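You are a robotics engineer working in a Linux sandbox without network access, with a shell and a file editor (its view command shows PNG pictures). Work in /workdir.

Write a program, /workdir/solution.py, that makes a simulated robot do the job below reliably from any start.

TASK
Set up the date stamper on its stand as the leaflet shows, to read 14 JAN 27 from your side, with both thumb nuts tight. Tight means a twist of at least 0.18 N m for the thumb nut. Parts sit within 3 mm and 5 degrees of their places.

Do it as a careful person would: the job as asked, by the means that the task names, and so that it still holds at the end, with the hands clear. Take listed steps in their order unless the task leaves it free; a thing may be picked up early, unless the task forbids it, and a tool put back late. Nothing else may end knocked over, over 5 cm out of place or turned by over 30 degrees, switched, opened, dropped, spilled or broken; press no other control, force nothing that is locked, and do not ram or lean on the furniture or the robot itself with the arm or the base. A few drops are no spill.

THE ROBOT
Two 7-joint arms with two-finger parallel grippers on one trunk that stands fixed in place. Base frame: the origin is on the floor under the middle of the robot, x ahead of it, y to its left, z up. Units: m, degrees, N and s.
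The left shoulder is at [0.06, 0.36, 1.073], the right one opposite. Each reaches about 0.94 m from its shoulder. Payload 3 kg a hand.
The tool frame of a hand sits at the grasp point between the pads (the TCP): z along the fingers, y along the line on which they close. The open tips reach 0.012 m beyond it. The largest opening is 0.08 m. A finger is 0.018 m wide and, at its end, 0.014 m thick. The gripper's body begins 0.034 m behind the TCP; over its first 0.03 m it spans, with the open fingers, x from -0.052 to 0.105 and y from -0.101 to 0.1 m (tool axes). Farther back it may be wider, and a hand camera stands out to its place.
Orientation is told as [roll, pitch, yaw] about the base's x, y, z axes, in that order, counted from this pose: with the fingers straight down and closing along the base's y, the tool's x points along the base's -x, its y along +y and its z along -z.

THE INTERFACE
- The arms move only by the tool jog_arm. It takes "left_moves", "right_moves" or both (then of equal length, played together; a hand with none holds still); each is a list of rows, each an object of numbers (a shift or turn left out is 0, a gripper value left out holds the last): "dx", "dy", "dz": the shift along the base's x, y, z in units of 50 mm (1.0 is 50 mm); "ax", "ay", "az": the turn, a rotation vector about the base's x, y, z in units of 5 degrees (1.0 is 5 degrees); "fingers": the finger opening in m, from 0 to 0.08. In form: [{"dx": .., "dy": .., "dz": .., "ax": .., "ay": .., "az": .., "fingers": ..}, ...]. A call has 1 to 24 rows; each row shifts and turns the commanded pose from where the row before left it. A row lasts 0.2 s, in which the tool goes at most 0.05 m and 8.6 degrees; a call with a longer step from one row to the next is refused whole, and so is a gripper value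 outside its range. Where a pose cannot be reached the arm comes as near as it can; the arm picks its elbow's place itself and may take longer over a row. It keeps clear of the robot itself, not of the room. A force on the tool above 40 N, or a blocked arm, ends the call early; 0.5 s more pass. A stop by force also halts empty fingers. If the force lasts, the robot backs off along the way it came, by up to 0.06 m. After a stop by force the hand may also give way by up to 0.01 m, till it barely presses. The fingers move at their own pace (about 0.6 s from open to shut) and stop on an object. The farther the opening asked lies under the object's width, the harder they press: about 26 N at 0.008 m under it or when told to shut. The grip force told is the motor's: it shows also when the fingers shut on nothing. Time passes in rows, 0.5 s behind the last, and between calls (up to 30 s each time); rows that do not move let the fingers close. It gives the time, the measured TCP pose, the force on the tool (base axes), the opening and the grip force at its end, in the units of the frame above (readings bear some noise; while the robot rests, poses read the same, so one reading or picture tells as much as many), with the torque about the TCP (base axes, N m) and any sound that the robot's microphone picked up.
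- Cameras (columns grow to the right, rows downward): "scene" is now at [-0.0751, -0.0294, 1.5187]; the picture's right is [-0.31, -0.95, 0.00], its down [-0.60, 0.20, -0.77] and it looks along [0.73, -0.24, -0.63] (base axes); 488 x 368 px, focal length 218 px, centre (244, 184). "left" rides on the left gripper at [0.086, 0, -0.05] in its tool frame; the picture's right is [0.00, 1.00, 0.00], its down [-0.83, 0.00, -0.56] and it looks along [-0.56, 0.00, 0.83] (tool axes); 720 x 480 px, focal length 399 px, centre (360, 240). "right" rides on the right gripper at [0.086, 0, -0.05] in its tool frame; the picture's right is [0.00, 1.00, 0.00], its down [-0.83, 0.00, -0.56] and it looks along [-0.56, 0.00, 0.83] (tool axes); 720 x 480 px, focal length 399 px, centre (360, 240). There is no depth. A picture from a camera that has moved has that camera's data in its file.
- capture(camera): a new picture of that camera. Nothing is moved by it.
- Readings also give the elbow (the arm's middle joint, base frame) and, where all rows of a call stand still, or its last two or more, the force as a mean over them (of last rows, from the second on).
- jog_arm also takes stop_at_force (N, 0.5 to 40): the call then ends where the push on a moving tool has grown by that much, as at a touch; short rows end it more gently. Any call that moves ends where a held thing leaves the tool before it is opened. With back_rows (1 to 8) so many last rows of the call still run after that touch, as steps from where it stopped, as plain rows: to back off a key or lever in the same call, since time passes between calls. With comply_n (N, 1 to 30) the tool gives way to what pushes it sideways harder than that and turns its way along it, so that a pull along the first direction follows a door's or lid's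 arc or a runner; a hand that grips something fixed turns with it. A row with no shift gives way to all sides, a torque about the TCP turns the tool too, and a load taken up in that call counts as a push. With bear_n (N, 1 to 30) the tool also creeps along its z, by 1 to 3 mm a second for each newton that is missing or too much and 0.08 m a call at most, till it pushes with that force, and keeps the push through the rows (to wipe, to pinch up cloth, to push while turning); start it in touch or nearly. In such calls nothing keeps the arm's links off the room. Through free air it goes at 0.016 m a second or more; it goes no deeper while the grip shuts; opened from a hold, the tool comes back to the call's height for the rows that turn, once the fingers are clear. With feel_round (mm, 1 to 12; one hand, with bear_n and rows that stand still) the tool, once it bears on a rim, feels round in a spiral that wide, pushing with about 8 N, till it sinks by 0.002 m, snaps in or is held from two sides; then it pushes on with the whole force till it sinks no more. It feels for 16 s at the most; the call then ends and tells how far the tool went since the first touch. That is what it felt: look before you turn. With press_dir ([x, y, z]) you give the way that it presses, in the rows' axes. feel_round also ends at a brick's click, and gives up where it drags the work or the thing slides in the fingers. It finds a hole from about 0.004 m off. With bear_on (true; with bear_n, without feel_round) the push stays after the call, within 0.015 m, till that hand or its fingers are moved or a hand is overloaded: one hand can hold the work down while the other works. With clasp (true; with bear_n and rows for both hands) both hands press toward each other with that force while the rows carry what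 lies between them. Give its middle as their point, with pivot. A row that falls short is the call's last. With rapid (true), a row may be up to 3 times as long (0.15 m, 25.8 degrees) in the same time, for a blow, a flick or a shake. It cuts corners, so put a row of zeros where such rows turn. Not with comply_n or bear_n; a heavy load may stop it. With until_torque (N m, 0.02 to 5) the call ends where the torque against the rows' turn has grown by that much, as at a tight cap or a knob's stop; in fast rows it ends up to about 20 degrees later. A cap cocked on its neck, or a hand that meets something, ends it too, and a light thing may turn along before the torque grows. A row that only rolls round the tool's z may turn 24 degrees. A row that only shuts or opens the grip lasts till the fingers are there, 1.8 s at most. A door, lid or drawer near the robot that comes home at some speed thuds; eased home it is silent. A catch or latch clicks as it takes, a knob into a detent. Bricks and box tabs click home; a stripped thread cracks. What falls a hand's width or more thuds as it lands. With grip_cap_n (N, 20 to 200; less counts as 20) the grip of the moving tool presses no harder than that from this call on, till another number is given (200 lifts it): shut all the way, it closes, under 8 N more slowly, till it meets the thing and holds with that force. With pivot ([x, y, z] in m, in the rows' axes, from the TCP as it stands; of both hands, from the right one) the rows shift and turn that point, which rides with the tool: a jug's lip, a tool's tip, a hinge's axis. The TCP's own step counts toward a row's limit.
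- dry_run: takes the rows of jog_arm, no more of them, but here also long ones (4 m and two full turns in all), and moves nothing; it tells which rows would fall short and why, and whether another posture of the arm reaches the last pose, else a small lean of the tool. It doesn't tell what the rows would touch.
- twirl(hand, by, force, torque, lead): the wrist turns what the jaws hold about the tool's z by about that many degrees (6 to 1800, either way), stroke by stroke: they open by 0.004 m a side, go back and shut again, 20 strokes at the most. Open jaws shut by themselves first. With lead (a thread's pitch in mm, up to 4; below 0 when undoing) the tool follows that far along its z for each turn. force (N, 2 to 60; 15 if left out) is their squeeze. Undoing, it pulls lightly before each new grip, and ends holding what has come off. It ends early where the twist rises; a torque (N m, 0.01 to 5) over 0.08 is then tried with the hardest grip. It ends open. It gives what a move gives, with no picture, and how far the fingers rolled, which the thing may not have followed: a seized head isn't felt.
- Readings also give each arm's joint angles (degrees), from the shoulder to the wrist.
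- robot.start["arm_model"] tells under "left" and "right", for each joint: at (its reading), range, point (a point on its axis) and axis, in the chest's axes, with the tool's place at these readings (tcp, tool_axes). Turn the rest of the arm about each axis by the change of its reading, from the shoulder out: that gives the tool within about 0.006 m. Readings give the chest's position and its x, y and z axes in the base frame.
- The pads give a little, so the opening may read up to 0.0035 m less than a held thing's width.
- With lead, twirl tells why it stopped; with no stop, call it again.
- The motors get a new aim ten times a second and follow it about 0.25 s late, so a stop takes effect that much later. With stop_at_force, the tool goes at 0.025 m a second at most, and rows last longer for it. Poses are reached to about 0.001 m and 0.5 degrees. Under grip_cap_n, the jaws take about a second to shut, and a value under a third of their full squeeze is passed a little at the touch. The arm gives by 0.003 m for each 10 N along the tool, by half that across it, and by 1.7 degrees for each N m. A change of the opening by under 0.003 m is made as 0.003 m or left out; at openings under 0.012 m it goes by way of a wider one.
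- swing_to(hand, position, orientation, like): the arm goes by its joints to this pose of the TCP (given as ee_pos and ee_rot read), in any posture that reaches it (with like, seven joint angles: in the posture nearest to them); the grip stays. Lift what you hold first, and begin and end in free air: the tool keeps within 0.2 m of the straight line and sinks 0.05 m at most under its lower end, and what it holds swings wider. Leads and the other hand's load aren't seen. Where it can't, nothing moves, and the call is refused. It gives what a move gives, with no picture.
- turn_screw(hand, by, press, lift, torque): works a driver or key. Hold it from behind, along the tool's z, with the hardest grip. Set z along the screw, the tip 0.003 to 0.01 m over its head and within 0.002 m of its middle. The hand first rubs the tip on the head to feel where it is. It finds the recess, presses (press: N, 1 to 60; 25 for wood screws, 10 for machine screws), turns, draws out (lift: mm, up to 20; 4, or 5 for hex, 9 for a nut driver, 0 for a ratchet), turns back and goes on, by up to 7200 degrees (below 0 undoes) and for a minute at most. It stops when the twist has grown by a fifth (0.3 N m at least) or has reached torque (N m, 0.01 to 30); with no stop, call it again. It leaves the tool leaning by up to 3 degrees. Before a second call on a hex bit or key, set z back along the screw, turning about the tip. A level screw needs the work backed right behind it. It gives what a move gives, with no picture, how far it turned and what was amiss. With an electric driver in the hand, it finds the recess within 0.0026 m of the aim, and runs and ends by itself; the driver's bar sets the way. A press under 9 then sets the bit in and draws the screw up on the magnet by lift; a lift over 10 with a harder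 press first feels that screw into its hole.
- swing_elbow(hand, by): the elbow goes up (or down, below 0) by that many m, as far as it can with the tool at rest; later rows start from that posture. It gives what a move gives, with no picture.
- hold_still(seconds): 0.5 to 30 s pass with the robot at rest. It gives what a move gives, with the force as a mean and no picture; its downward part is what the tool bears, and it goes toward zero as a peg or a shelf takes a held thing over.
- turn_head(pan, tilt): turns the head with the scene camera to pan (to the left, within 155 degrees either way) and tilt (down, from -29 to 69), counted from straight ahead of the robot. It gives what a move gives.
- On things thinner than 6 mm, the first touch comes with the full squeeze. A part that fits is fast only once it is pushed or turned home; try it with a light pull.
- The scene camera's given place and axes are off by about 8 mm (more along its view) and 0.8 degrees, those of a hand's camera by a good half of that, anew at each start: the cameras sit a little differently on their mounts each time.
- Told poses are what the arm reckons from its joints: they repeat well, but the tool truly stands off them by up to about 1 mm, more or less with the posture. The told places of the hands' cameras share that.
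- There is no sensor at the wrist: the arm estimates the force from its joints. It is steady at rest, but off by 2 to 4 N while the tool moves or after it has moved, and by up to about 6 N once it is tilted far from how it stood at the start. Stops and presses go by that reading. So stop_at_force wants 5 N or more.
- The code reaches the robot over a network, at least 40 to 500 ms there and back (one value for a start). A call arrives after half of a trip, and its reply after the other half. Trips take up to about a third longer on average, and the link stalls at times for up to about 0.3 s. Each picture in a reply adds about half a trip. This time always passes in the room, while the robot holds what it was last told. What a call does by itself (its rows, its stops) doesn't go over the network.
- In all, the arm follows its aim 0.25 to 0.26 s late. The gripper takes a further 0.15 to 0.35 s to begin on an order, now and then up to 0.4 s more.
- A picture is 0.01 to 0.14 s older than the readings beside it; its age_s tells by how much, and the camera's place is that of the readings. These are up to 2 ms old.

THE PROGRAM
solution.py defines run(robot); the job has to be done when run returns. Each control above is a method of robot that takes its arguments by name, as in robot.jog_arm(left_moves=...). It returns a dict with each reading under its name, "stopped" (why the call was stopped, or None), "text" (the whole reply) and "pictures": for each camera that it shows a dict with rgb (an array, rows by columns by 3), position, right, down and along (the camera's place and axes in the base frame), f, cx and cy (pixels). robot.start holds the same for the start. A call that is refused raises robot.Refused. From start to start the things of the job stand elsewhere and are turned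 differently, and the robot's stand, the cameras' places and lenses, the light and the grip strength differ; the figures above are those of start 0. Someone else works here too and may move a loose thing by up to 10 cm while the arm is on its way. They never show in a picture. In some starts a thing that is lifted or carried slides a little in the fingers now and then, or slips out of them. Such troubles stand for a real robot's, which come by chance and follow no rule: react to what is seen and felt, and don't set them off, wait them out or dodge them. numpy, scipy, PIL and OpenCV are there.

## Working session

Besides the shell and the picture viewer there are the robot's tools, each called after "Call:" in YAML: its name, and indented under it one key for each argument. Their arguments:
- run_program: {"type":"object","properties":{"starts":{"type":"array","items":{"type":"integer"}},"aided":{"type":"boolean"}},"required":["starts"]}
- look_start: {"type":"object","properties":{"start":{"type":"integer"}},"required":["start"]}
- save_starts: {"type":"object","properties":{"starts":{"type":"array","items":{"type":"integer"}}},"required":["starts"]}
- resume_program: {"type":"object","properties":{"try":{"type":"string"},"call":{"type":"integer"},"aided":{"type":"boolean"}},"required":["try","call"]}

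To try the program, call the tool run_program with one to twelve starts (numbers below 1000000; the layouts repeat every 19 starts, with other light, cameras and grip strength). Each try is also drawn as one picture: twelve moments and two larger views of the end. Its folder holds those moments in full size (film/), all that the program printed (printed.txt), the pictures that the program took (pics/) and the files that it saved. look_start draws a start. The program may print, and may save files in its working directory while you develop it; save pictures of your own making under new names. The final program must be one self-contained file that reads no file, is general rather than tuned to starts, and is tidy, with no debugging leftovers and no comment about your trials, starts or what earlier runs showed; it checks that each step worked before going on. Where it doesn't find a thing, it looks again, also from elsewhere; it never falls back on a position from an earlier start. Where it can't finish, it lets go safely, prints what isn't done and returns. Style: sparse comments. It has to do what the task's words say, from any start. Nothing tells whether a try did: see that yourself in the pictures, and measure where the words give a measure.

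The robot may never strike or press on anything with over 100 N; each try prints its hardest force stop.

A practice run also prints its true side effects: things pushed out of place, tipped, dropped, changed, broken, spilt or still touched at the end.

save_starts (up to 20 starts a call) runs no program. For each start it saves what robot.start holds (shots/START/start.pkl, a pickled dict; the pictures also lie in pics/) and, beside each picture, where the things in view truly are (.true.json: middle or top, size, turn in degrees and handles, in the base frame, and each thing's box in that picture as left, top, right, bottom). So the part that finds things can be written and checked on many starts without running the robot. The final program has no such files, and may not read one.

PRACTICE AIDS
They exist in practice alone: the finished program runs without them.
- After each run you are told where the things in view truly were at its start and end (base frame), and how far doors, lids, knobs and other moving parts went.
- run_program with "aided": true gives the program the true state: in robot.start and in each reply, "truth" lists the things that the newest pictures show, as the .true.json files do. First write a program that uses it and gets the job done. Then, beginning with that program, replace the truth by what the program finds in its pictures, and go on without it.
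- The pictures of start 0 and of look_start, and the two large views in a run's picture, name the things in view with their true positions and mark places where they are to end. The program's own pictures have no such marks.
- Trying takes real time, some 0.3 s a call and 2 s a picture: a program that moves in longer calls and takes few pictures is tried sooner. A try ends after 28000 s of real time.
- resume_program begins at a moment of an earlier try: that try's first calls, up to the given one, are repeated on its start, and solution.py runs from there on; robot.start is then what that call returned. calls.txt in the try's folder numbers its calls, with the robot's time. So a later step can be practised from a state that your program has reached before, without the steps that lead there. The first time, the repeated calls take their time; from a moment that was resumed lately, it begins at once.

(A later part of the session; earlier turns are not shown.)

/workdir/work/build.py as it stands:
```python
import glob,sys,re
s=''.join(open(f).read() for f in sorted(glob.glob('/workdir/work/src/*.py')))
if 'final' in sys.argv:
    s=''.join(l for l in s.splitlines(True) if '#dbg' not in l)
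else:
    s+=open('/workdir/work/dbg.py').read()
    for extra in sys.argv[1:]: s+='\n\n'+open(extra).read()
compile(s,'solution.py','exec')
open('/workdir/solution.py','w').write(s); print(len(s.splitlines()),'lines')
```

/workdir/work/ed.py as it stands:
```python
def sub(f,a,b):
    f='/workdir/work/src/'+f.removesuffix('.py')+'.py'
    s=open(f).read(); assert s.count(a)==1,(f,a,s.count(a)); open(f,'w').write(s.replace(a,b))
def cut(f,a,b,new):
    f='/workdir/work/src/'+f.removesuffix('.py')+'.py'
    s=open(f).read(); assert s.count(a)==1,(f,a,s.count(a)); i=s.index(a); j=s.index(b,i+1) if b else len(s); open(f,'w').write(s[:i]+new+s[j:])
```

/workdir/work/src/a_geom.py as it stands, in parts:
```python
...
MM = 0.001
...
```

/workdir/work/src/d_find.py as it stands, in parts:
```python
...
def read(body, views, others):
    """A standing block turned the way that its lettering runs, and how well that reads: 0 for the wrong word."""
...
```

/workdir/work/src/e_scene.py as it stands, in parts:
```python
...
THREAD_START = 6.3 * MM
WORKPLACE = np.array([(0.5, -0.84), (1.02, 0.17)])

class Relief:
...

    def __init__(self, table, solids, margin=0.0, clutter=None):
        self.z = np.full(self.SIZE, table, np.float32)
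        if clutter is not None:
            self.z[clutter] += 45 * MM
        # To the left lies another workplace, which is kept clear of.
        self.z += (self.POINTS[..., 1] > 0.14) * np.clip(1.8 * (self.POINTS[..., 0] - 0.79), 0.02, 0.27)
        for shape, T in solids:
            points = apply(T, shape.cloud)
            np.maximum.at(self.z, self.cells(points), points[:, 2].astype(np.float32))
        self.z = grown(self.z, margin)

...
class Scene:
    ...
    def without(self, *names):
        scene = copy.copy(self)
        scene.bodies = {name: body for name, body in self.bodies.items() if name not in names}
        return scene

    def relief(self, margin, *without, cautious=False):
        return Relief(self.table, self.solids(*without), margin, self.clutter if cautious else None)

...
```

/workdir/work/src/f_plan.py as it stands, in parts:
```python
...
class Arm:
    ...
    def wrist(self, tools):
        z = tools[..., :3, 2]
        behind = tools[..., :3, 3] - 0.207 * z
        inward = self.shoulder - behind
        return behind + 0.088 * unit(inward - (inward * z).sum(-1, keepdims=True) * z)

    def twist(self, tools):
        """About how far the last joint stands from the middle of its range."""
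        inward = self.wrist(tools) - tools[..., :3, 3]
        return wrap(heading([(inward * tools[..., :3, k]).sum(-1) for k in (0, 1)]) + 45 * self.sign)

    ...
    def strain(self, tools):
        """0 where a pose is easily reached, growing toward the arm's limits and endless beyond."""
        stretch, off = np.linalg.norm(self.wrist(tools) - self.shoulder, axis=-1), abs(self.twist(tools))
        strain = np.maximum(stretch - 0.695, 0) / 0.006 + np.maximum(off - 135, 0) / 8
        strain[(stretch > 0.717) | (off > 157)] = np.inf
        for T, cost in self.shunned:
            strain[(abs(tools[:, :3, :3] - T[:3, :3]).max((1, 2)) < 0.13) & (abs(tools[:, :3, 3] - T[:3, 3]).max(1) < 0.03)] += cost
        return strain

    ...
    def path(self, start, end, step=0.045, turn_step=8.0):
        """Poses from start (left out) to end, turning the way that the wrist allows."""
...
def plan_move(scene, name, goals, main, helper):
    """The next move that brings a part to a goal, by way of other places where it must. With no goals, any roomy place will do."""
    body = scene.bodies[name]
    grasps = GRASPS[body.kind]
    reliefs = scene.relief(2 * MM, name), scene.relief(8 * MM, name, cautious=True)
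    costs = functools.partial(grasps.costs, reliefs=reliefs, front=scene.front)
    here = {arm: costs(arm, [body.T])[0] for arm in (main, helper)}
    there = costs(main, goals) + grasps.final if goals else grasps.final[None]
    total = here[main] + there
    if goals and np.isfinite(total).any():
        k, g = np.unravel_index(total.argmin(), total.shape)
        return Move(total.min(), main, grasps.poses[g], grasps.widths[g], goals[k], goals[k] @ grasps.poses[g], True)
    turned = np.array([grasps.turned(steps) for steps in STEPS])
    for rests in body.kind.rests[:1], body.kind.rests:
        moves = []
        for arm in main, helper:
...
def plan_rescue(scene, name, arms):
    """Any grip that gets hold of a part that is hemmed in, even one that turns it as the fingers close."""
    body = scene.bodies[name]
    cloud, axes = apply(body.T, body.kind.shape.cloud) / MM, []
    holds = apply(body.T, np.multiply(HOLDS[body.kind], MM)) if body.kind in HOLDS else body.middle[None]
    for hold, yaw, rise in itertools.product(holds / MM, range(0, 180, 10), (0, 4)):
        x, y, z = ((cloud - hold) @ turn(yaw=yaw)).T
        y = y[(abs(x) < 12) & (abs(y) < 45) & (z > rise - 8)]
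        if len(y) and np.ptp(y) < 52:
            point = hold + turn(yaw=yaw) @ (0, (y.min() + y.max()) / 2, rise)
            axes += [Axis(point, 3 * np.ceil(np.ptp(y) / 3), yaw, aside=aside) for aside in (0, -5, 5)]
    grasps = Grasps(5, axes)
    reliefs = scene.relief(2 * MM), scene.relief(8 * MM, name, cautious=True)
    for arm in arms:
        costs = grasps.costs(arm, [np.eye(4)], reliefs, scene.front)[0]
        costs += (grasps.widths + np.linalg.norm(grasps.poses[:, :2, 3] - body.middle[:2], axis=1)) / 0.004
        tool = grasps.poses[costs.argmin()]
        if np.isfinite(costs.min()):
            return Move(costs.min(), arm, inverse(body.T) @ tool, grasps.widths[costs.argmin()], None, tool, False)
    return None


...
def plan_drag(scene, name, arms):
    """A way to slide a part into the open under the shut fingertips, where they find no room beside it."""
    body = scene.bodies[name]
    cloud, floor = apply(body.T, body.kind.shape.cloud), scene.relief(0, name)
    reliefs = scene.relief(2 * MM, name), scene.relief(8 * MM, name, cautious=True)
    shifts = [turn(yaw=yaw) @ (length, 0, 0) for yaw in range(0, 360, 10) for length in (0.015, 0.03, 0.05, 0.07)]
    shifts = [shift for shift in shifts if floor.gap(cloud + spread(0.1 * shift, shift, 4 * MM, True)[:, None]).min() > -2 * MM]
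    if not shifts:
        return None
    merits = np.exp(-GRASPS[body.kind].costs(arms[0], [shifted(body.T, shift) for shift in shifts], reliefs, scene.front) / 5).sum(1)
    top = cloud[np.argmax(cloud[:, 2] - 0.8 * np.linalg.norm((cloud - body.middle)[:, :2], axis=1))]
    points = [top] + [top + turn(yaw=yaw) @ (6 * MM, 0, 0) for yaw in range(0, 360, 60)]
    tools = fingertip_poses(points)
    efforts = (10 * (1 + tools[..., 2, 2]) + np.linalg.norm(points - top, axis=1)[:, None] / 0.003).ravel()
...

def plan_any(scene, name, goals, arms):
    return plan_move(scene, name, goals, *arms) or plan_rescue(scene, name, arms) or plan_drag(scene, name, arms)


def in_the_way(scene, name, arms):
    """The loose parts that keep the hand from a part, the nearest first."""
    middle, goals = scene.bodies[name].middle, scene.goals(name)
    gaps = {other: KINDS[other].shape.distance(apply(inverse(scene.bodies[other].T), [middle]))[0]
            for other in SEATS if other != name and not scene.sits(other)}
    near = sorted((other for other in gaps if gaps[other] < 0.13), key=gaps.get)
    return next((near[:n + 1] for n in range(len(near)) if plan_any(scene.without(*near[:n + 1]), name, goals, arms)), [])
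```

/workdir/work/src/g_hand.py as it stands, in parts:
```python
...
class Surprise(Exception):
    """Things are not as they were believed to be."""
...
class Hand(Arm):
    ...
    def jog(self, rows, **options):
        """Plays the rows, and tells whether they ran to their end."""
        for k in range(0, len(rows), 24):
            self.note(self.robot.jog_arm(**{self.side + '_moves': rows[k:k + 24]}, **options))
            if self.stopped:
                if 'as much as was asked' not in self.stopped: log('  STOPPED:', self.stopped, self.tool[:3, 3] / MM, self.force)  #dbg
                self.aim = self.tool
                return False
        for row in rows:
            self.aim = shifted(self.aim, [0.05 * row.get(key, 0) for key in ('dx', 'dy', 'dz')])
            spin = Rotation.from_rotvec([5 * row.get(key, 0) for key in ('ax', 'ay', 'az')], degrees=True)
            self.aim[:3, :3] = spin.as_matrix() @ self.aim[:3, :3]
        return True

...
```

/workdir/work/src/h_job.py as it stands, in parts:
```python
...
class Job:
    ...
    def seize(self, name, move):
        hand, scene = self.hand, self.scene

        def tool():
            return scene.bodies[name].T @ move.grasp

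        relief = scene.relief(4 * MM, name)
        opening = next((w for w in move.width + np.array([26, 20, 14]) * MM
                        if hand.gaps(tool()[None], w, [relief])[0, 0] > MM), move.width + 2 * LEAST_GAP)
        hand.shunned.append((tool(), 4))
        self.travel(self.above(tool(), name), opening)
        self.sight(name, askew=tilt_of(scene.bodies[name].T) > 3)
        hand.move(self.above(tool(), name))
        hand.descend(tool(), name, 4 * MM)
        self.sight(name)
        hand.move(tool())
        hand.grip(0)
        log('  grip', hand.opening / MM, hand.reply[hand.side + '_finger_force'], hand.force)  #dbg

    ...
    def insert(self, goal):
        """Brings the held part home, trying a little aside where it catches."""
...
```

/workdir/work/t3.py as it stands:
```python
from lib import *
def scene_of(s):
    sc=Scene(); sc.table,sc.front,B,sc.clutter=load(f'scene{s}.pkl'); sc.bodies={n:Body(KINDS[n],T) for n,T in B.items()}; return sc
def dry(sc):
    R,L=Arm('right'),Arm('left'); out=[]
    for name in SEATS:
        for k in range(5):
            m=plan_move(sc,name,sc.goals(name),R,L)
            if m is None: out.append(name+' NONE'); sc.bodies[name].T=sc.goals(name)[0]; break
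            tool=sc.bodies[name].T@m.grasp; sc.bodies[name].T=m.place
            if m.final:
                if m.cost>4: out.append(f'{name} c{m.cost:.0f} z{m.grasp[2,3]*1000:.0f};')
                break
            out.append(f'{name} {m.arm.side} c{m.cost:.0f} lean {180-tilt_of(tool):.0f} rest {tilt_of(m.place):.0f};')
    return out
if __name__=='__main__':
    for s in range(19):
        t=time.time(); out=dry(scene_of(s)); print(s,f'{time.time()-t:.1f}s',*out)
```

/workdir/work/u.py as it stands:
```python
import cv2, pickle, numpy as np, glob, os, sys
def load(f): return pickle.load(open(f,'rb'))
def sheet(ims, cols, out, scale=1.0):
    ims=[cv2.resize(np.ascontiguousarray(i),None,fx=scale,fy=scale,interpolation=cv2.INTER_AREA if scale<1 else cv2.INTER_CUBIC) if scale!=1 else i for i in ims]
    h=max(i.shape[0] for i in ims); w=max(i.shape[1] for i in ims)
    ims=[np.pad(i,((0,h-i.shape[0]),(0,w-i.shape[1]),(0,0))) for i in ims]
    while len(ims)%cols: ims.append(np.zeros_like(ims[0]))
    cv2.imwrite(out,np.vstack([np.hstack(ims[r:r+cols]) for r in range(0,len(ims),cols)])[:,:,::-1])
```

```bash
cd /workdir/work; cat > /tmp/e.py <<'EOF'
import sys; sys.path.insert(0,'/workdir/work')
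from ed import *
cut('e_scene', "        self.z = np.full(self.SIZE, table, np.float32)", "        for shape, T in solids:", """        # To the left lies another workplace, which is kept clear of.
        others = (self.POINTS[..., 1] > 0.14) * np.clip(1.8 * (self.POINTS[..., 0] - 0.79), 0.045, 0.27)
        self.z = (table + np.maximum(others, 0.045 * clutter)).astype(np.float32)
""")
sub('e_scene', "margin=0.0, clutter=None):", "margin, clutter):")
sub('e_scene', "self.clutter if cautious else None)", "self.clutter & cautious)")
sub('f_plan', """        stretch, off = np.linalg.norm(self.wrist(tools) - self.shoulder, axis=-1), abs(self.twist(tools))
""", """        wrists = self.wrist(tools)
        stretch, off = np.linalg.norm(wrists - self.shoulder, axis=-1), abs(self.twist(tools))
""")
sub('f_plan', "strain[(stretch > 0.717) | (off > 157)] = np.inf", "strain[(stretch > 0.717) | (off > 157) | (wrists[..., 1] < WALL + 0.14)] = np.inf")
sub('e_scene', "WORKPLACE = np.array([(0.5, -0.84), (1.02, 0.17)])", "WORKPLACE, WALL = np.array([(0.5, -0.84), (1.02, 0.17)]), -0.92")
sub('f_plan', """    reliefs = scene.relief(2 * MM, name), scene.relief(8 * MM, name, cautious=True)
    costs = functools.partial(grasps.costs, reliefs=reliefs, front=scene.front)
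""", """    reliefs = [scene.relief(margin * MM, name, cautious=True) for margin in (2, 8)]
    costs = functools.partial(grasps.costs, reliefs=reliefs, front=scene.front)
""")
sub('f_plan', "    there = costs(main, goals) + grasps.final if goals else grasps.final[None]", "    there = grasps.final + (costs(main, goals, reliefs=(scene.relief(2 * MM, name), reliefs[1])) if goals else np.zeros((1, 1)))")
sub('f_plan', "    reliefs = scene.relief(2 * MM), scene.relief(8 * MM, name, cautious=True)", "    reliefs = scene.relief(2 * MM, cautious=True), scene.relief(8 * MM, name, cautious=True)")
sub('f_plan', """scene.relief(0, name)
    reliefs = scene.relief(2 * MM, name), scene.relief(8 * MM, name, cautious=True)
""", """scene.relief(0, name, cautious=True)
    reliefs = [scene.relief(margin * MM, name, cautious=True) for margin in (2, 8)]
""")
cut('f_plan', "def plan_any(", "def in_the_way(", '''def plan_any(scene, name, goals, arms):
    """As a last resort the clutter, whose height is only guessed, is taken to be flat."""
    move = plan_move(scene, name, goals, *arms) or plan_rescue(scene, name, arms) or plan_drag(scene, name, arms)
    if move is None and scene.clutter.any():
        scene = scene.without()
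        scene.clutter = np.zeros_like(scene.clutter)
        return plan_any(scene, name, goals, arms)
    return move


''')
sub('h_job', "relief = scene.relief(4 * MM, name)", "relief = scene.relief(4 * MM, name, cautious=True)") if 'relief = scene.relief(4 * MM, name)' in open('/workdir/work/src/h_job.py').read() else None
sub('g_hand', """            if self.stopped:
                raise Surprise(f'the hand met""", """            if self.stopped:
                self.shunned.append((target, 20))
                raise Surprise(f'the hand met""")
EOF
python3 /tmp/e.py; grep -n "Relief(" src/*.py; python3 t3.py
```

```text
src/e_scene.py:63:        return Relief(self.table, self.solids(*without), margin, self.clutter & cautious)
0 3.6s day right c17 lean 20 rest 0; month c4 z32; year c5 z32;
1 4.0s day right c22 lean 25 rest 0; year c6 z32;
2 4.0s frame c6 z15; month right c23 lean 45 rest 0; year right c19 lean 20 rest 0;
3 3.9s day c4 z32; month c5 z32; year right c20 lean 20 rest 0;
4 3.8s frame c7 z15; month NONE year left c22 lean 10 rest 0; second nut c4 z18;
5 4.4s frame c5 z15; day right c15 lean 5 rest 0; year right c19 lean 20 rest 0; year c5 z32;
6 3.2s year c5 z32;
7 4.1s month right c18 lean 25 rest 0; year c5 z32;
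8 6.1s frame c5 z15; day right c13 lean 10 rest 0; month right c15 lean 0 rest 0; year right c20 lean 15 rest 0;
9 3.8s month c4 z32; year right c21 lean 30 rest 0;
10 3.9s month left c22 lean 20 rest 0; year c6 z32;
11 6.8s frame c7 z15; day right c18 lean 20 rest 0; month right c15 lean 0 rest 0; year right c15 lean 15 rest 0; handle right c15 lean 10 rest 0;
12 2.6s frame c6 z15; year c6 z32; second nut c4 z18;
13 5.2s day right c19 lean 25 rest 0; month right c15 lean 0 rest 0; year right c21 lean 15 rest 0; second nut c5 z18;
14 4.3s day right c20 lean 35 rest 0; year right c21 lean 35 rest 0;
15 3.7s month right c22 lean 40 rest 0;
16 4.6s frame c4 z15; handle right c25 lean 65 rest 0;
17 5.0s frame c5 z15; day c5 z32; month left c30 lean 55 rest 0; handle right c17 lean 15 rest 0; first nut c6 z18;
18 4.3s frame c10 z18; day c7 z32; month right c21 lean 25 rest 0; year right c20 lean 0 rest 0;
```

```bash
cd /workdir/work; sed 's#/workdir/work/src/#/workdir/work/bak/src_g/#' lib.py > /tmp/lib.py; cp t3.py u.py /tmp/; cd /workdir/work; PYTHONPATH=/tmp python3 -c "
import sys; sys.path.remove('') ; sys.path.append('/workdir/work')
exec(open('/tmp/t3.py').read())"; sed -n 105,114p ../runs/049_start100/calls.txt
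```

```text
105 174.1 s jog_arm
106 177.8 s jog_arm
107 177.9 s capture
108 180.3 s jog_arm
109 180.4 s capture
110 182.8 s jog_arm
111 183.0 s capture
112 186.5 s jog_arm
113 186.7 s capture
114 190.2 s jog_armTraceback (most recent call last):
  File "<string>", line 3, in <module>
    exec(open('/tmp/t3.py').read())
    ~~~~^^^^^^^^^^^^^^^^^^^^^^^^^^^
  File "<string>", line 1, in <module>
  File "/tmp/lib.py", line 1, in <module>
    from u import *
  File "/tmp/u.py", line 1, in <module>
    import cv2, pickle, numpy as np, glob, os, sys
ModuleNotFoundError: No module named 'cv2'
```

```bash
cd /workdir/work; rm -f /tmp/lib.py /tmp/t3.py /tmp/u.py; sed 's#/workdir/work/src/#/workdir/work/bak/src_g/#' lib.py > libg.py; sed 's/from lib import/from libg import/' t3.py > t3g.py; python3 t3g.py; rm libg.py t3g.py; python3 build.py; sed -n 96,105p ../runs/049_start100/calls.txt
```

```text
0 3.4s day right c17 lean 20 rest 0; month c4 z32; year c5 z32;
1 3.8s day right c20 lean 35 rest 0; year c6 z32;
2 3.9s frame c6 z15; month right c23 lean 45 rest 0; year right c19 lean 20 rest 0;
3 3.7s day c4 z32; month c5 z32; year right c20 lean 20 rest 0;
4 3.5s frame c7 z15; month NONE year left c22 lean 10 rest 0; second nut c4 z18;
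5 3.9s frame c5 z15; day right c15 lean 5 rest 0; year right c19 lean 20 rest 0; year c5 z32;
6 2.9s year c5 z32;
7 3.8s month right c18 lean 25 rest 0; year c5 z32;
8 5.3s frame c5 z15; day right c13 lean 10 rest 0; month right c15 lean 0 rest 0; year right c20 lean 15 rest 0;
9 3.4s month c4 z32; year right c21 lean 30 rest 0;
10 3.6s month left c22 lean 20 rest 0; year c6 z32;
11 5.3s frame c7 z15; day right c18 lean 20 rest 0; year right c15 lean 15 rest 0; handle right c15 lean 10 rest 0;
12 2.4s frame c6 z15; year c6 z32; second nut c4 z18;
13 4.7s day right c19 lean 25 rest 0; month right c15 lean 0 rest 0; year right c21 lean 15 rest 0; second nut c5 z18;
14 4.1s day right c20 lean 35 rest 0; year right c21 lean 35 rest 0;
15 3.5s month right c22 lean 40 rest 0;
16 4.1s frame c4 z15; handle right c25 lean 65 rest 0;
17 4.5s frame c5 z15; day c5 z32; month left c30 lean 55 rest 0; handle right c17 lean 15 rest 0; first nut c6 z18;
18 4.0s frame c10 z18; day c7 z32; month right c21 lean 25 rest 0; year right c20 lean 0 rest 0;
1852 lines
96 162.8 s capture
97 164.2 s jog_arm
98 165.8 s jog_arm
99 166.0 s capture
100 167.6 s jog_arm
101 167.7 s capture
102 169.4 s jog_arm
103 170.8 s jog_arm
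104 172.6 s jog_arm
105 174.1 s jog_arm
```

Call:
resume_program:
  try: "049_start100"
  call: 105

```text
start 100: the program ran to its end; ended at 1199 s after 604 calls; force stops 0; side effects: none; picture: runs/050_start100/film.png
truly, at the start (base frame, m): stamp stand middle [0.766, -0.354, 0.747], turned -88.0 degrees; type frame middle [0.625, -0.323, 0.752], turned -97.0 degrees; month block middle [0.646, 0.024, 0.745], turned 113.0 degrees; day block middle [0.788, -0.072, 0.745], turned -88.0 degrees; year block middle [0.789, -0.204, 0.745], turned -137.0 degrees; stamp handle middle [0.71, -0.638, 0.757], turned -94.0 degrees; thumb nut middle [0.663, -0.463, 0.736], turned 103.0 degrees; thumb nut middle [0.59, -0.493, 0.736], turned 165.0 degrees; year block middle [0.672, -0.04, 0.753], turned -90.0 degrees; month block middle [0.727, -0.095, 0.753], turned -90.0 degrees; type board middle [0.7, -0.095, 0.734], turned -90.0 degrees; timer knob middle [0.74, 0.12, 0.738], turned -55.0 degrees; day block middle [0.672, -0.15, 0.753], turned -90.0 degrees; pressing arm middle [0.625, 0.196, 0.751], turned -90.0 degrees; hinge pin middle [0.749, 0.21, 0.755], turned -90.0 degrees; pin rest middle [0.749, 0.21, 0.743], turned -90.0 degrees
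truly, at the end (base frame, m): stamp stand middle [0.766, -0.354, 0.747], turned -88.0 degrees; type frame middle [0.766, -0.354, 0.782], turned 92.0 degrees; month block middle [0.766, -0.354, 0.771], turned -88.0 degrees; day block middle [0.765, -0.325, 0.771], turned -87.0 degrees; year block middle [0.767, -0.384, 0.771], turned -88.0 degrees; stamp handle middle [0.765, -0.353, 0.814], turned -88.0 degrees; thumb nut middle [0.769, -0.414, 0.8], turned -20.0 degrees; thumb nut middle [0.764, -0.294, 0.799], turned 133.0 degrees; heating strip middle [0.62, 0.455, 0.748], turned -90.0 degrees; strip rest middle [0.62, 0.455, 0.738], turned -90.0 degrees; insulating bar middle [0.615, 0.665, 0.736], turned -90.0 degrees; pressing arm middle [0.625, 0.196, 0.751], turned -90.0 degrees; sealing machine body middle [0.76, 0.41, 0.781], turned -90.0 degrees
Trouble: the month was hemmed in, and has to be found anew
Trouble: the day is not where it was
The stamper is set up, and both nuts are tight.
```

```bash
cd /workdir; grep -v "confirm\|held" runs/050_start100/log.txt | cut -c1-170 | head -70; cp -r work/src work/bak/src_h
```

```text
v7 right camera [-0.17 -3.57  6.22  0.39 -0.2   0.  ] [94.12 95.96 86.26]
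v7 table 729.06 front 0.55 leaflet 0.72; stand 0.64; board 0.59; frame 0.69; handle 0.61; day 0.51; month 0.72; first nut 0.64; second nut 0.63; spare day 0.73; spare mon
v7 MONTH 9.26 right lean 0.00 0.00 RESCUE
v9   grip 21.00 25.70 [0.7 1.4 0.7]
v9   short by [ 0.72 -1.31 -1.09] 0.11 [-21.0, 41.3, 9.7, 96.8, -9.4, 42.8, -28.0] [-0.4  1.1 -0.5]
v9   down [ 0.62  0.59 -0.19] [-0.7  1.4  3.3]
v9   short by [0.  0.1 2. ] 0.10 [-20.3, 44.7, 8.9, 96.1, -9.8, 40.0, -27.6] [-0.1 -0.8  0.9]
v10 SURPRISE the month was hemmed in, and has to be found anew
v18 table 729.06 front 0.55 leaflet 0.74; stand 0.78; board 0.61; frame 0.76; handle 0.58; day 0.52; first nut 0.67; second nut 0.69; spare day 0.75; spare month 0.83; ye
v18 DAY 58.08 right lean 33.40 37.00 [ 0.66 -0.23  0.74]
v20 SURPRISE the day is not where it was
v20   short by [0.4 0.7 1.4] 0.20 [-11.6, 18.2, -12.4, 109.6, 0.6, 64.2, -16.0] [ 0.6  0.9 -0.5]
v28 table 729.06 front 0.55 leaflet 0.73; stand 0.75; board 0.61; frame 0.74; handle 0.57; first nut 0.64; second nut 0.66; spare day 0.74; spare month 0.83; year 0.90; s
v28 MONTH 26.65 right lean 1.99 2.00 [ 0.71 -0.49  0.74]
v28   short by [ 0.72  0.12 -1.39] 0.14 [-15.0, 45.2, 3.4, 95.5, -2.2, 37.8, -31.1] [0.2 1.4 1.3]
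v30   grip 21.00 25.50 [-0.5  1.4  0.9]
v31   in hand 0.48 [-0.14  0.58 -1.8 ] 0.46
v32   down [ 0.51 -0.3   0.14] [-0.1  1.2  1. ]
v33 MONTH 16.75 right lean 28.00 55.00 [ 0.72 -0.5   0.73]
v35   grip 21.00 25.60 [-1.4  1.   0.8]
v36   in hand 0.54 [ 0.43 -0.48 -0.77] 0.14
v37   short by [-1.77 -1.45 -0.32] 0.36 [-34.0, 44.0, 12.3, 98.3, 62.8, 54.4, 48.1] [-1.5  0.   0.2]
v37   down [ 0.43 -0.25  0.09] [-2.1  0.5  7.3]
v38 MONTH 0.64 right lean 0.00 0.80 seat
v40   grip 20.40 25.00 [0.1 3.  1.3]
v41   in hand 0.50 [ 0.16  0.47 -0.14] 0.28
v44   sunk [0.   0.08 0.65] [-3.4 -0.4  7.3]
v45 YEAR 19.31 right lean 20.01 20.00 [ 0.79 -0.2   0.73]
v47   grip 20.40 24.70 [0.3 1.7 0.5]
v48   in hand 0.54 [-0.96 -0.31 -0.13] 0.31
v49   down [0.52 0.76 0.08] [-2.8  0.9  6.1]
v50 YEAR 4.64 right lean 0.00 0.79 seat
v52   grip 20.40 25.30 [1.4 2.1 1.5]
v53   in hand 0.61 [-0.38 -0.45  0.06] 1.08
v56   sunk [0.52 0.22 0.72] [-0.3  1.1  1.1]
v60 HANDLE 0.05 right lean 0.01 0.78 seat
v62   grip 30.70 25.10 [-0.6  0.7  1.1]
v63   in hand 0.78 [0.39 0.74 0.25] 0.22
v66   sunk [ 0.66 -0.2   0.46] [-0.7  1.1  1.7]
v67 FIRST NUT 3.65 right lean 0.00 0.79 seat
v69   grip 24.80 24.50 [0.9 1.6 1.1]
v70   in hand 0.59 [-0.35  0.47 -0.02] 0.85
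v73   sunk [ 0.43 -0.21  0.4 ] [-0.7 -1.1  4.5]
v77   gauge 0.70 [ 763.84 -293.63  798.21] over seat 6.58 arc 100
v79   gauge 0.71 [ 763.76 -293.82  793.8 ] over seat 2.14 arc 95
v82   gauge 0.71 [ 763.57 -294.72  792.02] over seat 0.34 arc 85
v82 SECOND NUT 1.24 right lean 0.00 0.79 seat
v82   short by [1.3  0.61 0.83] 0.11 [-5.5, 38.6, -4.0, 111.6, 4.9, 30.0, -9.8] [-0.1  1.3 -0.3]
v84   grip 24.80 25.40 [1.2 0.6 1.2]
v85   in hand 0.57 [ 0.27  0.51 -0.21] 0.70
v88   sunk [ 0.23 -0.1  -0.18] [-2.8  0.5  6.5]
v92   gauge 0.67 [ 768.85 -413.63  797.92] over seat 5.84 arc 100
v94   gauge 0.57 [ 767.83 -414.04  793.36] over seat 1.28 arc 105
v97   gauge 0.68 [ 767.79 -414.23  793.16] over seat 1.05 arc 90
v99   gauge 0.67 [ 767.84 -413.93  792.79] over seat 0.66 arc 95
v101   gauge 0.66 [ 767.96 -414.32  792.84] over seat 0.67 arc 100
v101   stroke [0.21 0.11 0.07 0.29 0.16 0.14 0.21 0.19 0.03] idle [-0.01 -0.05 -0.14 -0.04] sunk 3.30
v101   twist 0.26
v101   stroke [0.01 0.3  0.18 0.08 0.2  0.21 0.1  0.13 0.17] idle [-0.04  0.02 -0.08 -0.14] sunk 3.80
v101   twist 0.26
v101   stroke [0.04 0.22 0.2  0.11 0.09 0.26 0.08 0.06 0.12] idle [-0.01 -0.15 -0.09 -0.03] sunk 3.90
v101   twist 0.26
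v104   gauge 0.70 [ 763.23 -293.98  792.2 ] over seat 0.32 arc 85
v104   stroke [0.07 0.22 0.19 0.04 0.1  0.29 0.09 0.08 0.23] idle [-0.06 -0.03 -0.03 -0.01] sunk 4.10
v104   twist 0.25
v104   stroke [0.05 0.15 0.17 0.15 0.18 0.33 0.12 0.04 0.24] idle [-0.12 -0.08 -0.07  0.07] sunk 3.50
v104   twist 0.27
v104   stroke [0.09 0.16 0.28 0.05 0.12 0.27 0.28 0.15 0.26] idle [-0.01 -0.06 -0.01 -0.07] sunk 4.40
v104   twist 0.30
v107   gauge 0.67 [ 768.37 -413.62  792.88] over seat 0.66 arc 95
```

```bash
cd /workdir/work; python3 build.py final; grep -n "log(\|keep(\|dump(\|before(\|MAX_ROUNDS\|#dbg\|pickle\|open(" ../solution.py; python3 -m pyflakes ../solution.py 2>&1 | head; sed -n 1,300p ../solution.py
```

```text
1772 lines
python3.13: No module named pyflakes
"""Assembles the date stamper on its stand so that it reads 14 JAN 27 from the robot's side."""
import collections
import copy
import functools
import itertools

import cv2
import numpy as np
from scipy import ndimage
from scipy.spatial.transform import Rotation

MM = 0.001
UP = np.array([0.0, 0.0, 1.0])


# ---------------------------------------------------------------- poses

def turn(roll=0.0, pitch=0.0, yaw=0.0):
    a, b, c = np.radians([roll, pitch, yaw])
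    ca, sa, cb, sb, cc, sc = np.cos(a), np.sin(a), np.cos(b), np.sin(b), np.cos(c), np.sin(c)
    return np.array([[cc * cb, cc * sb * sa - sc * ca, cc * sb * ca + sc * sa],
                     [sc * cb, sc * sb * sa + cc * ca, sc * sb * ca - cc * sa],
                     [-sb, cb * sa, cb * ca]])


def pose(p=(0, 0, 0), roll=0.0, pitch=0.0, yaw=0.0):
    T = np.eye(4)
    T[:3, :3], T[:3, 3] = turn(roll, pitch, yaw), p
    return T


def inverse(T):
    out = np.eye(4)
    out[:3, :3], out[:3, 3] = T[:3, :3].T, -T[:3, :3].T @ T[:3, 3]
    return out


def apply(T, points):
    return np.asarray(points) @ T[:3, :3].T + T[:3, 3]


def shifted(T, by):
    out = T.copy()
    out[:3, 3] += by
    return out


def at_height(T, z):
    return shifted(T, (z - T[2, 3]) * UP)


def nudged(T, x, about=(0, 0, 0)):
    """T shifted by x[:3] mm and turned by x[3:] degrees about its own point `about`."""
    out = np.eye(4)
    out[:3, :3] = turn(*x[3:6]) @ T[:3, :3]
    out[:3, 3] = apply(T, about) + np.asarray(x[:3]) * MM - out[:3, :3] @ about
    return out


def wrap(angle, period=360.0):
    return (angle + period / 2) % period - period / 2


def heading(v):
    return np.degrees(np.arctan2(v[1], v[0]))


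def tilt_of(T):
    return np.degrees(np.arccos(np.clip(T[2, 2], -1, 1)))


def angle_between(A, B):
    return np.degrees(np.arccos(np.clip((np.trace(A[:3, :3].T @ B[:3, :3]) - 1) / 2, -1, 1)))


def unit(v):
    return v / np.maximum(np.linalg.norm(v, axis=-1, keepdims=True), 1e-12)


# ---------------------------------------------------------------- shapes

def spread(a, b, step, ends=False):
    n = max(2, int(round(np.linalg.norm(np.subtract(b, a)) / step + 0.123)))
    s = np.linspace(0, 1, n + 1) if ends else (np.arange(n) + 0.5) / n
    return np.asarray(a) + np.multiply.outer(s, np.subtract(b, a))


class Shape:
    """Boxes (x0, x1, y0, y1, z0, z1), turned solids (x, y, [(r, z), ...]) and marks on them, given in mm."""

    def __init__(self, boxes=(), lathes=(), rings=(), lines=(), step=2.0, plain=()):
        self.boxes = np.array([*boxes, *plain], float).reshape(-1, 3, 2) * MM
        self.cones = np.array([(x, y, *a, *b) for x, y, outline in lathes
                               for a, b in zip(outline, outline[1:])], float).reshape(-1, 6) * MM
        step *= MM
        edges = [self._box_edges(box, step) for box in self.boxes[:len(boxes)]]
        for a, b in np.array(lines, float).reshape(-1, 2, 3) * MM:
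            points = spread(a, b, step)
            edges.append(np.c_[points, np.tile(unit(b - a), (len(points), 1))])
        for x, y, z, r in np.array(rings, float).reshape(-1, 4) * MM:
            a = spread(0, 2 * np.pi, min(0.35, step / r))
            c, s = np.cos(a), np.sin(a)
            edges.append(np.c_[x + r * c, y + r * s, z + 0 * a, -s, c, 0 * a])
        self.edges = np.vstack(edges + [np.zeros((0, 6))])
        self.flanks = np.array([(x, y, *rz, (r0 - r1) / (z1 - z0)) for x, y, r0, z0, r1, z1 in self.cones
                                for rz in spread((r0, z0), (r1, z1), step)]).reshape(-1, 5)
        self.planes = np.array([self._box_planes(b) for b in self.boxes] + [self._cone_planes(c) for c in self.cones])
        self.skin = self.surface(5 * MM)
        self.middle = (self.skin.min(0) + self.skin.max(0)) / 2
        self.radius = np.linalg.norm(self.skin - self.middle, axis=1).max()

    def _box_edges(self, box, step):
        found = []
        for axis, i, j in itertools.product(range(3), (0, 1), (0, 1)):
            u, v = (axis + 1) % 3, (axis + 2) % 3
            ends = np.zeros((2, 3))
            ends[:, axis], ends[:, u], ends[:, v] = box[axis], box[u, i], box[v, j]
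            points = spread(*ends, step)
            filled = 0
            for du, dv in itertools.product((-0.2 * MM, 0.2 * MM), repeat=2):
                q = (points + du * np.eye(3)[u] + dv * np.eye(3)[v])[:, None]
                filled = filled + ((q > self.boxes[..., 0]) & (q < self.boxes[..., 1])).all(2).any(1)
            points = points[filled % 2 == 1]
            found.append(np.c_[points, np.tile(np.eye(3)[axis], (len(points), 1))])
        return np.vstack(found)

    @staticmethod
    def _box_planes(box):
        planes = np.r_[np.c_[-np.eye(3), box[:, 0]], np.c_[np.eye(3), -box[:, 1]]]
        return np.r_[planes, planes]

    @staticmethod
    def _cone_planes(cone):
        x, y, r0, z0, r1, z1 = cone
        a = np.arange(10) * np.pi / 5
        slope = 0.94 * (r0 - r1) / (z1 - z0)
        sides = np.c_[np.cos(a), np.sin(a), slope + 0 * a, -np.cos(a) * x - np.sin(a) * y - 0.94 * r0 - slope * z0]
        return np.r_[sides, [[0, 0, -1, z0], [0, 0, 1, -z1]]]

    def surface(self, step):
        points = []
        for box in self.boxes:
            grid = np.stack(np.meshgrid(*[spread(a, b, step, ends=True) for a, b in box]), -1).reshape(-1, 3)
            points.append(grid[np.isclose(grid[..., None], box).any((1, 2))])
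        for x, y, r0, z0, r1, z1 in self.cones:
            corners = (0, z0), (r0, z0), (r1, z1), (0, z1)
            for r, z in np.vstack([spread(a, b, step, ends=True) for a, b in zip(corners, corners[1:])]):
                a = spread(0, 2 * np.pi, step / max(r, step))
                points.append(np.c_[x + r * np.cos(a), y + r * np.sin(a), z + 0 * a])
        return np.vstack(points)

    def cloud(self):
        return self.surface(1.4 * MM)

    def outline(self, eye):
        """Points and directions of all edges, with the turned solids' contours as seen from eye."""
        x, y, r, z, slope = self.flanks.T
        cosine = (r + slope * (z - eye[2])) / np.maximum(np.hypot(eye[0] - x, eye[1] - y), 1e-6)
        parts = [self.edges]
        for side in (-1, 1):
            a = np.arctan2(eye[1] - y, eye[0] - x) + side * np.arccos(np.clip(cosine, -1, 1))
            points = np.c_[x + r * np.cos(a), y + r * np.sin(a), z]
            along = unit(np.cross(np.c_[np.cos(a), np.sin(a), slope], points - eye))
            parts.append(np.c_[points, along][abs(cosine) < 1])
        return np.vstack(parts)

    def hides(self, points, eye):
        """Which of the points this shape hides from eye, both in its own frame."""
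        at_point = np.einsum('spk,nk->nsp', self.planes[..., :3], points, optimize=True) + self.planes[..., 3] + 0.06 * MM
        at_eye = self.planes[..., :3] @ eye + self.planes[..., 3] + 0.06 * MM
        cross = at_point / (at_point - at_eye + 1e-15)
        enter = np.where(at_point > 0, np.where(at_eye > 0, 2.0, cross), 0.0).max(2)
        leave = np.where(at_eye > 0, cross, 1.0).min(2)
        return (enter < leave).any(1)

    def distance(self, points):
        """Rough distance of points, given in the shape's frame, from it."""
        return (np.einsum('spk,nk->nsp', self.planes[..., :3], points, optimize=True) + self.planes[..., 3]).max(2).min(1)



# ---------------------------------------------------------------- the things (sizes in mm, origin under the middle)

# Hue in degrees, saturation and brightness beside the table's, each as (from, to).
COLOURS = dict(red=((-14, 10), (0.15, 1), (0.1, 9)), orange=((13, 30), (0.22, 1), (0.1, 9)),
               blue=((-160, -120), (0.11, 1), (0.1, 9)), green=((85, 170), (0.08, 1), (0.08, 9)),
               brass=((37, 58), (0.17, 1), (0.06, 9)), wood=((22, 40), (0.08, 0.27), (0.2, 9)),
               black=((-999, 999), (-1, 0.1), (-1, 0.42)), dark=((-999, 999), (-1, 0.1), (-1, 0.62)),
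               grey=((-999, 999), (-1, 0.08), (0.4, 9)))

LETTERING = """
...+##+...+####+.. ......+++..+++++..++++.+#+.. ..+###++.+#######+
..+####...#####+.. .....+###..#####+.+###+###.. .#######++#######+
.+#####..+#####+.. .....+###.+#####+.+###+###.. +#######++#######+
.+#####..+#####+.. .....+###.+#####+.+###+###.. +###+####....+###+
..+####..######+.. .....+###.+#####+.+#######.. +###+####....####.
...+###.+######+.. .....+###.+######.+#######.. +###+###+...+###+.
...+###.+##+###+.. .....+###.+##+###.+#######.. .++++###+...+###+.
...+###++##+###+.. .....+###.+##+###.+#######.. ....+###+...####..
...+###+###+###+.. .+##++###+###+###++#######.. ...+###+...+###+..
...+###+###+###+.. .+##++###+###+###++#######.. ..+###+....+###...
...+###+###+####.. .+##++###+###+###++#######.. ..####.....####...
...+############+. .+##++###+#######++#######.. .+###+....+###+...
...+############+. .+#######+#######++##+####.. .####+++..+###+...
...+###+++++###+.. .+######++###++##++##++###.. +#######+.+###+...
...+###.....###+.. ..+#####.+###.+##++##++###.. +########.####....
...+##+.....+#++.. ...++++...+++..+++++++.+++.. +#######+.+##+....
...+###++######+.. ...######++#####++#####+.... ..+###+....+###+..
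..+####+#######+.. ..+######+######++######+... .+######..+######.
.+#####+#######+.. ..+######+######++#######... .#######++#######+
.+#####+###++++... ..+###++++###++..+###+###... +###+###++###+###+
..+####+####+++... ..+###+...###+...+##++###... +###.+###+##+.+#+.
...+###+#######+.. ..+###++++###+...+###+###... +###.+###+###.....
...+###+#######+.. ..+######+#####+++######+... .++++###++######+.
...+###+###+####.. ..+######+######++######+... ....+###++#######.
...+###++++++###.. ..+####+++######++###+###... ...+###+.+#######+
...+###++++++###+. ..+###+...###++..+###+###+.. ...###+..+##++###+
...+###+###++###+. ..+###....###+...+###+###+.. ..+###...+##+.###+
...+###+###++###.. ..+###....###+...+###+###+.. .+###+...+##+.###+
...+###+########.. ..+###....####++++###+###+.. .####+++++###+###+
...+###+#######+.. ..+###+...######++#######... +#######++#######.
...+###++######+.. ...###....######++######+... +#######+.+#####+.
...++++..++#++.... ...+#+....++#+++++++++++.... .+++++++...+++++..
"""


class Kind:
    """A sort of thing: its shape, where it bears its colour, and how it can rest (roll, pitch, period of its yaw)."""

    def __init__(self, shape, colour, rests=((0, 0, 180),), painted=None, word=None, contrast=1.0):
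        self.shape, self.colour, self.contrast, self.ink = shape, colour, contrast, None
        self.long = shape.radius > 0.05
        self.rests = [(self.lying(roll, pitch), period) for roll, pitch, period in rests]
        painted = painted or shape
        skin = painted.skin[np.linspace(0, len(painted.skin) - 1, 60).astype(int)]
        self.paint = skin + 1.5 * MM * unit(painted.middle - skin)
        if word is not None:
            ink = np.array([['.+#'.index(c) for c in row] for row in LETTERING.split()[word % 3::3]], float)
            self.ink = np.roll(np.split(ink, 2), word // 3, 0)
            _, rows, columns = self.ink.shape
            row, column = np.indices((rows, columns)).reshape(2, -1) + 0.5
            self.letters = np.c_[column - columns / 2, rows / 2 - row, 31 + 0 * row] * MM

    def lying(self, roll, pitch):
        T = pose(roll=roll, pitch=pitch)
        return shifted(T, -UP * apply(T, self.shape.skin)[:, 2].min())

    def leanings(self):
        """The ways in which it may have come to lie against something."""
        return [self.lying(roll, pitch) for pitch in np.arange(-4, 5) * (7 if self.long else 20)
                for roll in np.linspace(0, 180, round(9 * np.cos(np.radians(pitch))) + 1)]


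def both_ends(boxes):
    return [*boxes, *[(-b[1], -b[0], *b[2:]) for b in boxes]]


def border(x0, x1, y0, y1):
    corners = [(x0, y0, 0), (x1, y0, 0), (x1, y1, 0), (x0, y1, 0)]
    return list(zip(corners, corners[1:] + corners[:1]))


def type_block(half, colour, word):
    shape = Shape([(-half, half, -10.35, 10.35, 18.3, 31), (2 - half, half - 2, -7.87, 7.87, 2.3, 18.3)], step=1.5,
                  plain=[(2.7 - half, half - 2.7, -7.2, 7.2, 0, 2.3)])
    return Kind(shape, colour, [(0, 0, 180), (81, 0, 360), (0, 83, 360), (180, 0, 180)],
                Shape(plain=[(1 - half, half - 1, -9, 9, 8, 27)]), word)


STUDS = (-60, 60)
KNOB = (0, 0, [(10.7, 5.6), (7.9, 12), (7.9, 21.8), (15.2, 32.8), (15.9, 46), (14.5, 50.4), (8, 53.7)])

STAND = Kind(Shape([(-94.4, 94.4, -39.65, 39.65, 4.5, 21.1)] + both_ends(
    [(52.5, 81.8, -25.9, 25.9, 21.1, 29), (52.5, 81.8, 21.85, 25.9, 29, 35), (52.5, 81.8, -25.9, -21.85, 29, 35),
     (76.7, 81.8, -21.85, 21.85, 29, 35)]), plain=[(-85, 85, -30, 30, 0, 4.5)], step=3), 'dark', contrast=0.75)
FRAME = Kind(Shape([(-75, 75, 8.35, 20, 0, 14), (-75, 75, -20, -8.35, 0, 14)] + both_ends(
    [(13.9, 20.1, -8.35, 8.35, 0, 14), (38.9, 75, -8.35, 8.35, 0, 14)]), [(x, 0, [(2.9, 14), (2.9, 44)]) for x in STUDS]),
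    'grey', [(0, 0, 180), (90, 0, 360), (120, 0, 360)], Shape(plain=[(-75, 75, 12, 20, 6, 14), (-75, 75, -20, -12, 6, 14)]))
HANDLE = Kind(Shape([(-75, 75, -14, 14, 0, 5.6)], [KNOB], [(x, 0, 5.6, 3.35) for x in STUDS]),
              'wood', [(0, 0, 180), (87, 0, 360)], Shape(lathes=[KNOB]))
NUT = Kind(Shape([], [(0, 0, [(13, 4.3), (13, 12.4)]), (0, 0, [(6, 0), (6, 4.3)])],
                 [(0, 0, 12.4, 12.8), (0, 0, 4.3, 12.8), (0, 0, 12.4, 3.5), (0, 0, 0, 3.5)], step=1.5),
           'brass', [(0, 0, 1), (180, 0, 1), (90, 0, 360)])
DAY, MONTH, YEAR = type_block(10.82, 'red', 0), type_block(15.35, 'blue', 1), type_block(10.82, 'black', 2)
SPARES = [type_block(10.82, 'orange', 3), type_block(15.35, 'green', 4), type_block(10.82, 'grey', 5)]
BOARD = Kind(Shape([(-85, 85, -57.5, 57.5, 0, 8)], step=5), 'wood')
LEAFLET = Kind(Shape(plain=[(-210, 210, 0, 300, -8, 0)], step=6, lines=[
    *border(-210, 210, 0, 300), *border(-201, 201, 8, 94), *border(19, 181, 11.5, 80), *border(35, 165, 28, 63)]),
    'dark', [(60.65, 0, 360)], Shape(plain=[(20, 180, 14, 24, 0, 0), (20, 180, 68, 78, 0, 0)]))
PAD = Shape(plain=[(-9, 9, -1, 14, -6, 11.5), (-12, 12, 9, 30, -36, -4), (-14, 14, 20, 45, -60, -22)])

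# ---------------------------------------------------------------- pictures and edge fitting

TOOL_DOWN = pose(pitch=180)
CAMERA_MOUNT = pose((0.086, 0, -0.05), roll=-34.29, yaw=90)
MOUNT_SPREADS = [10, 10, 10, 0.45, 0.45, 0.45]


class View:
```

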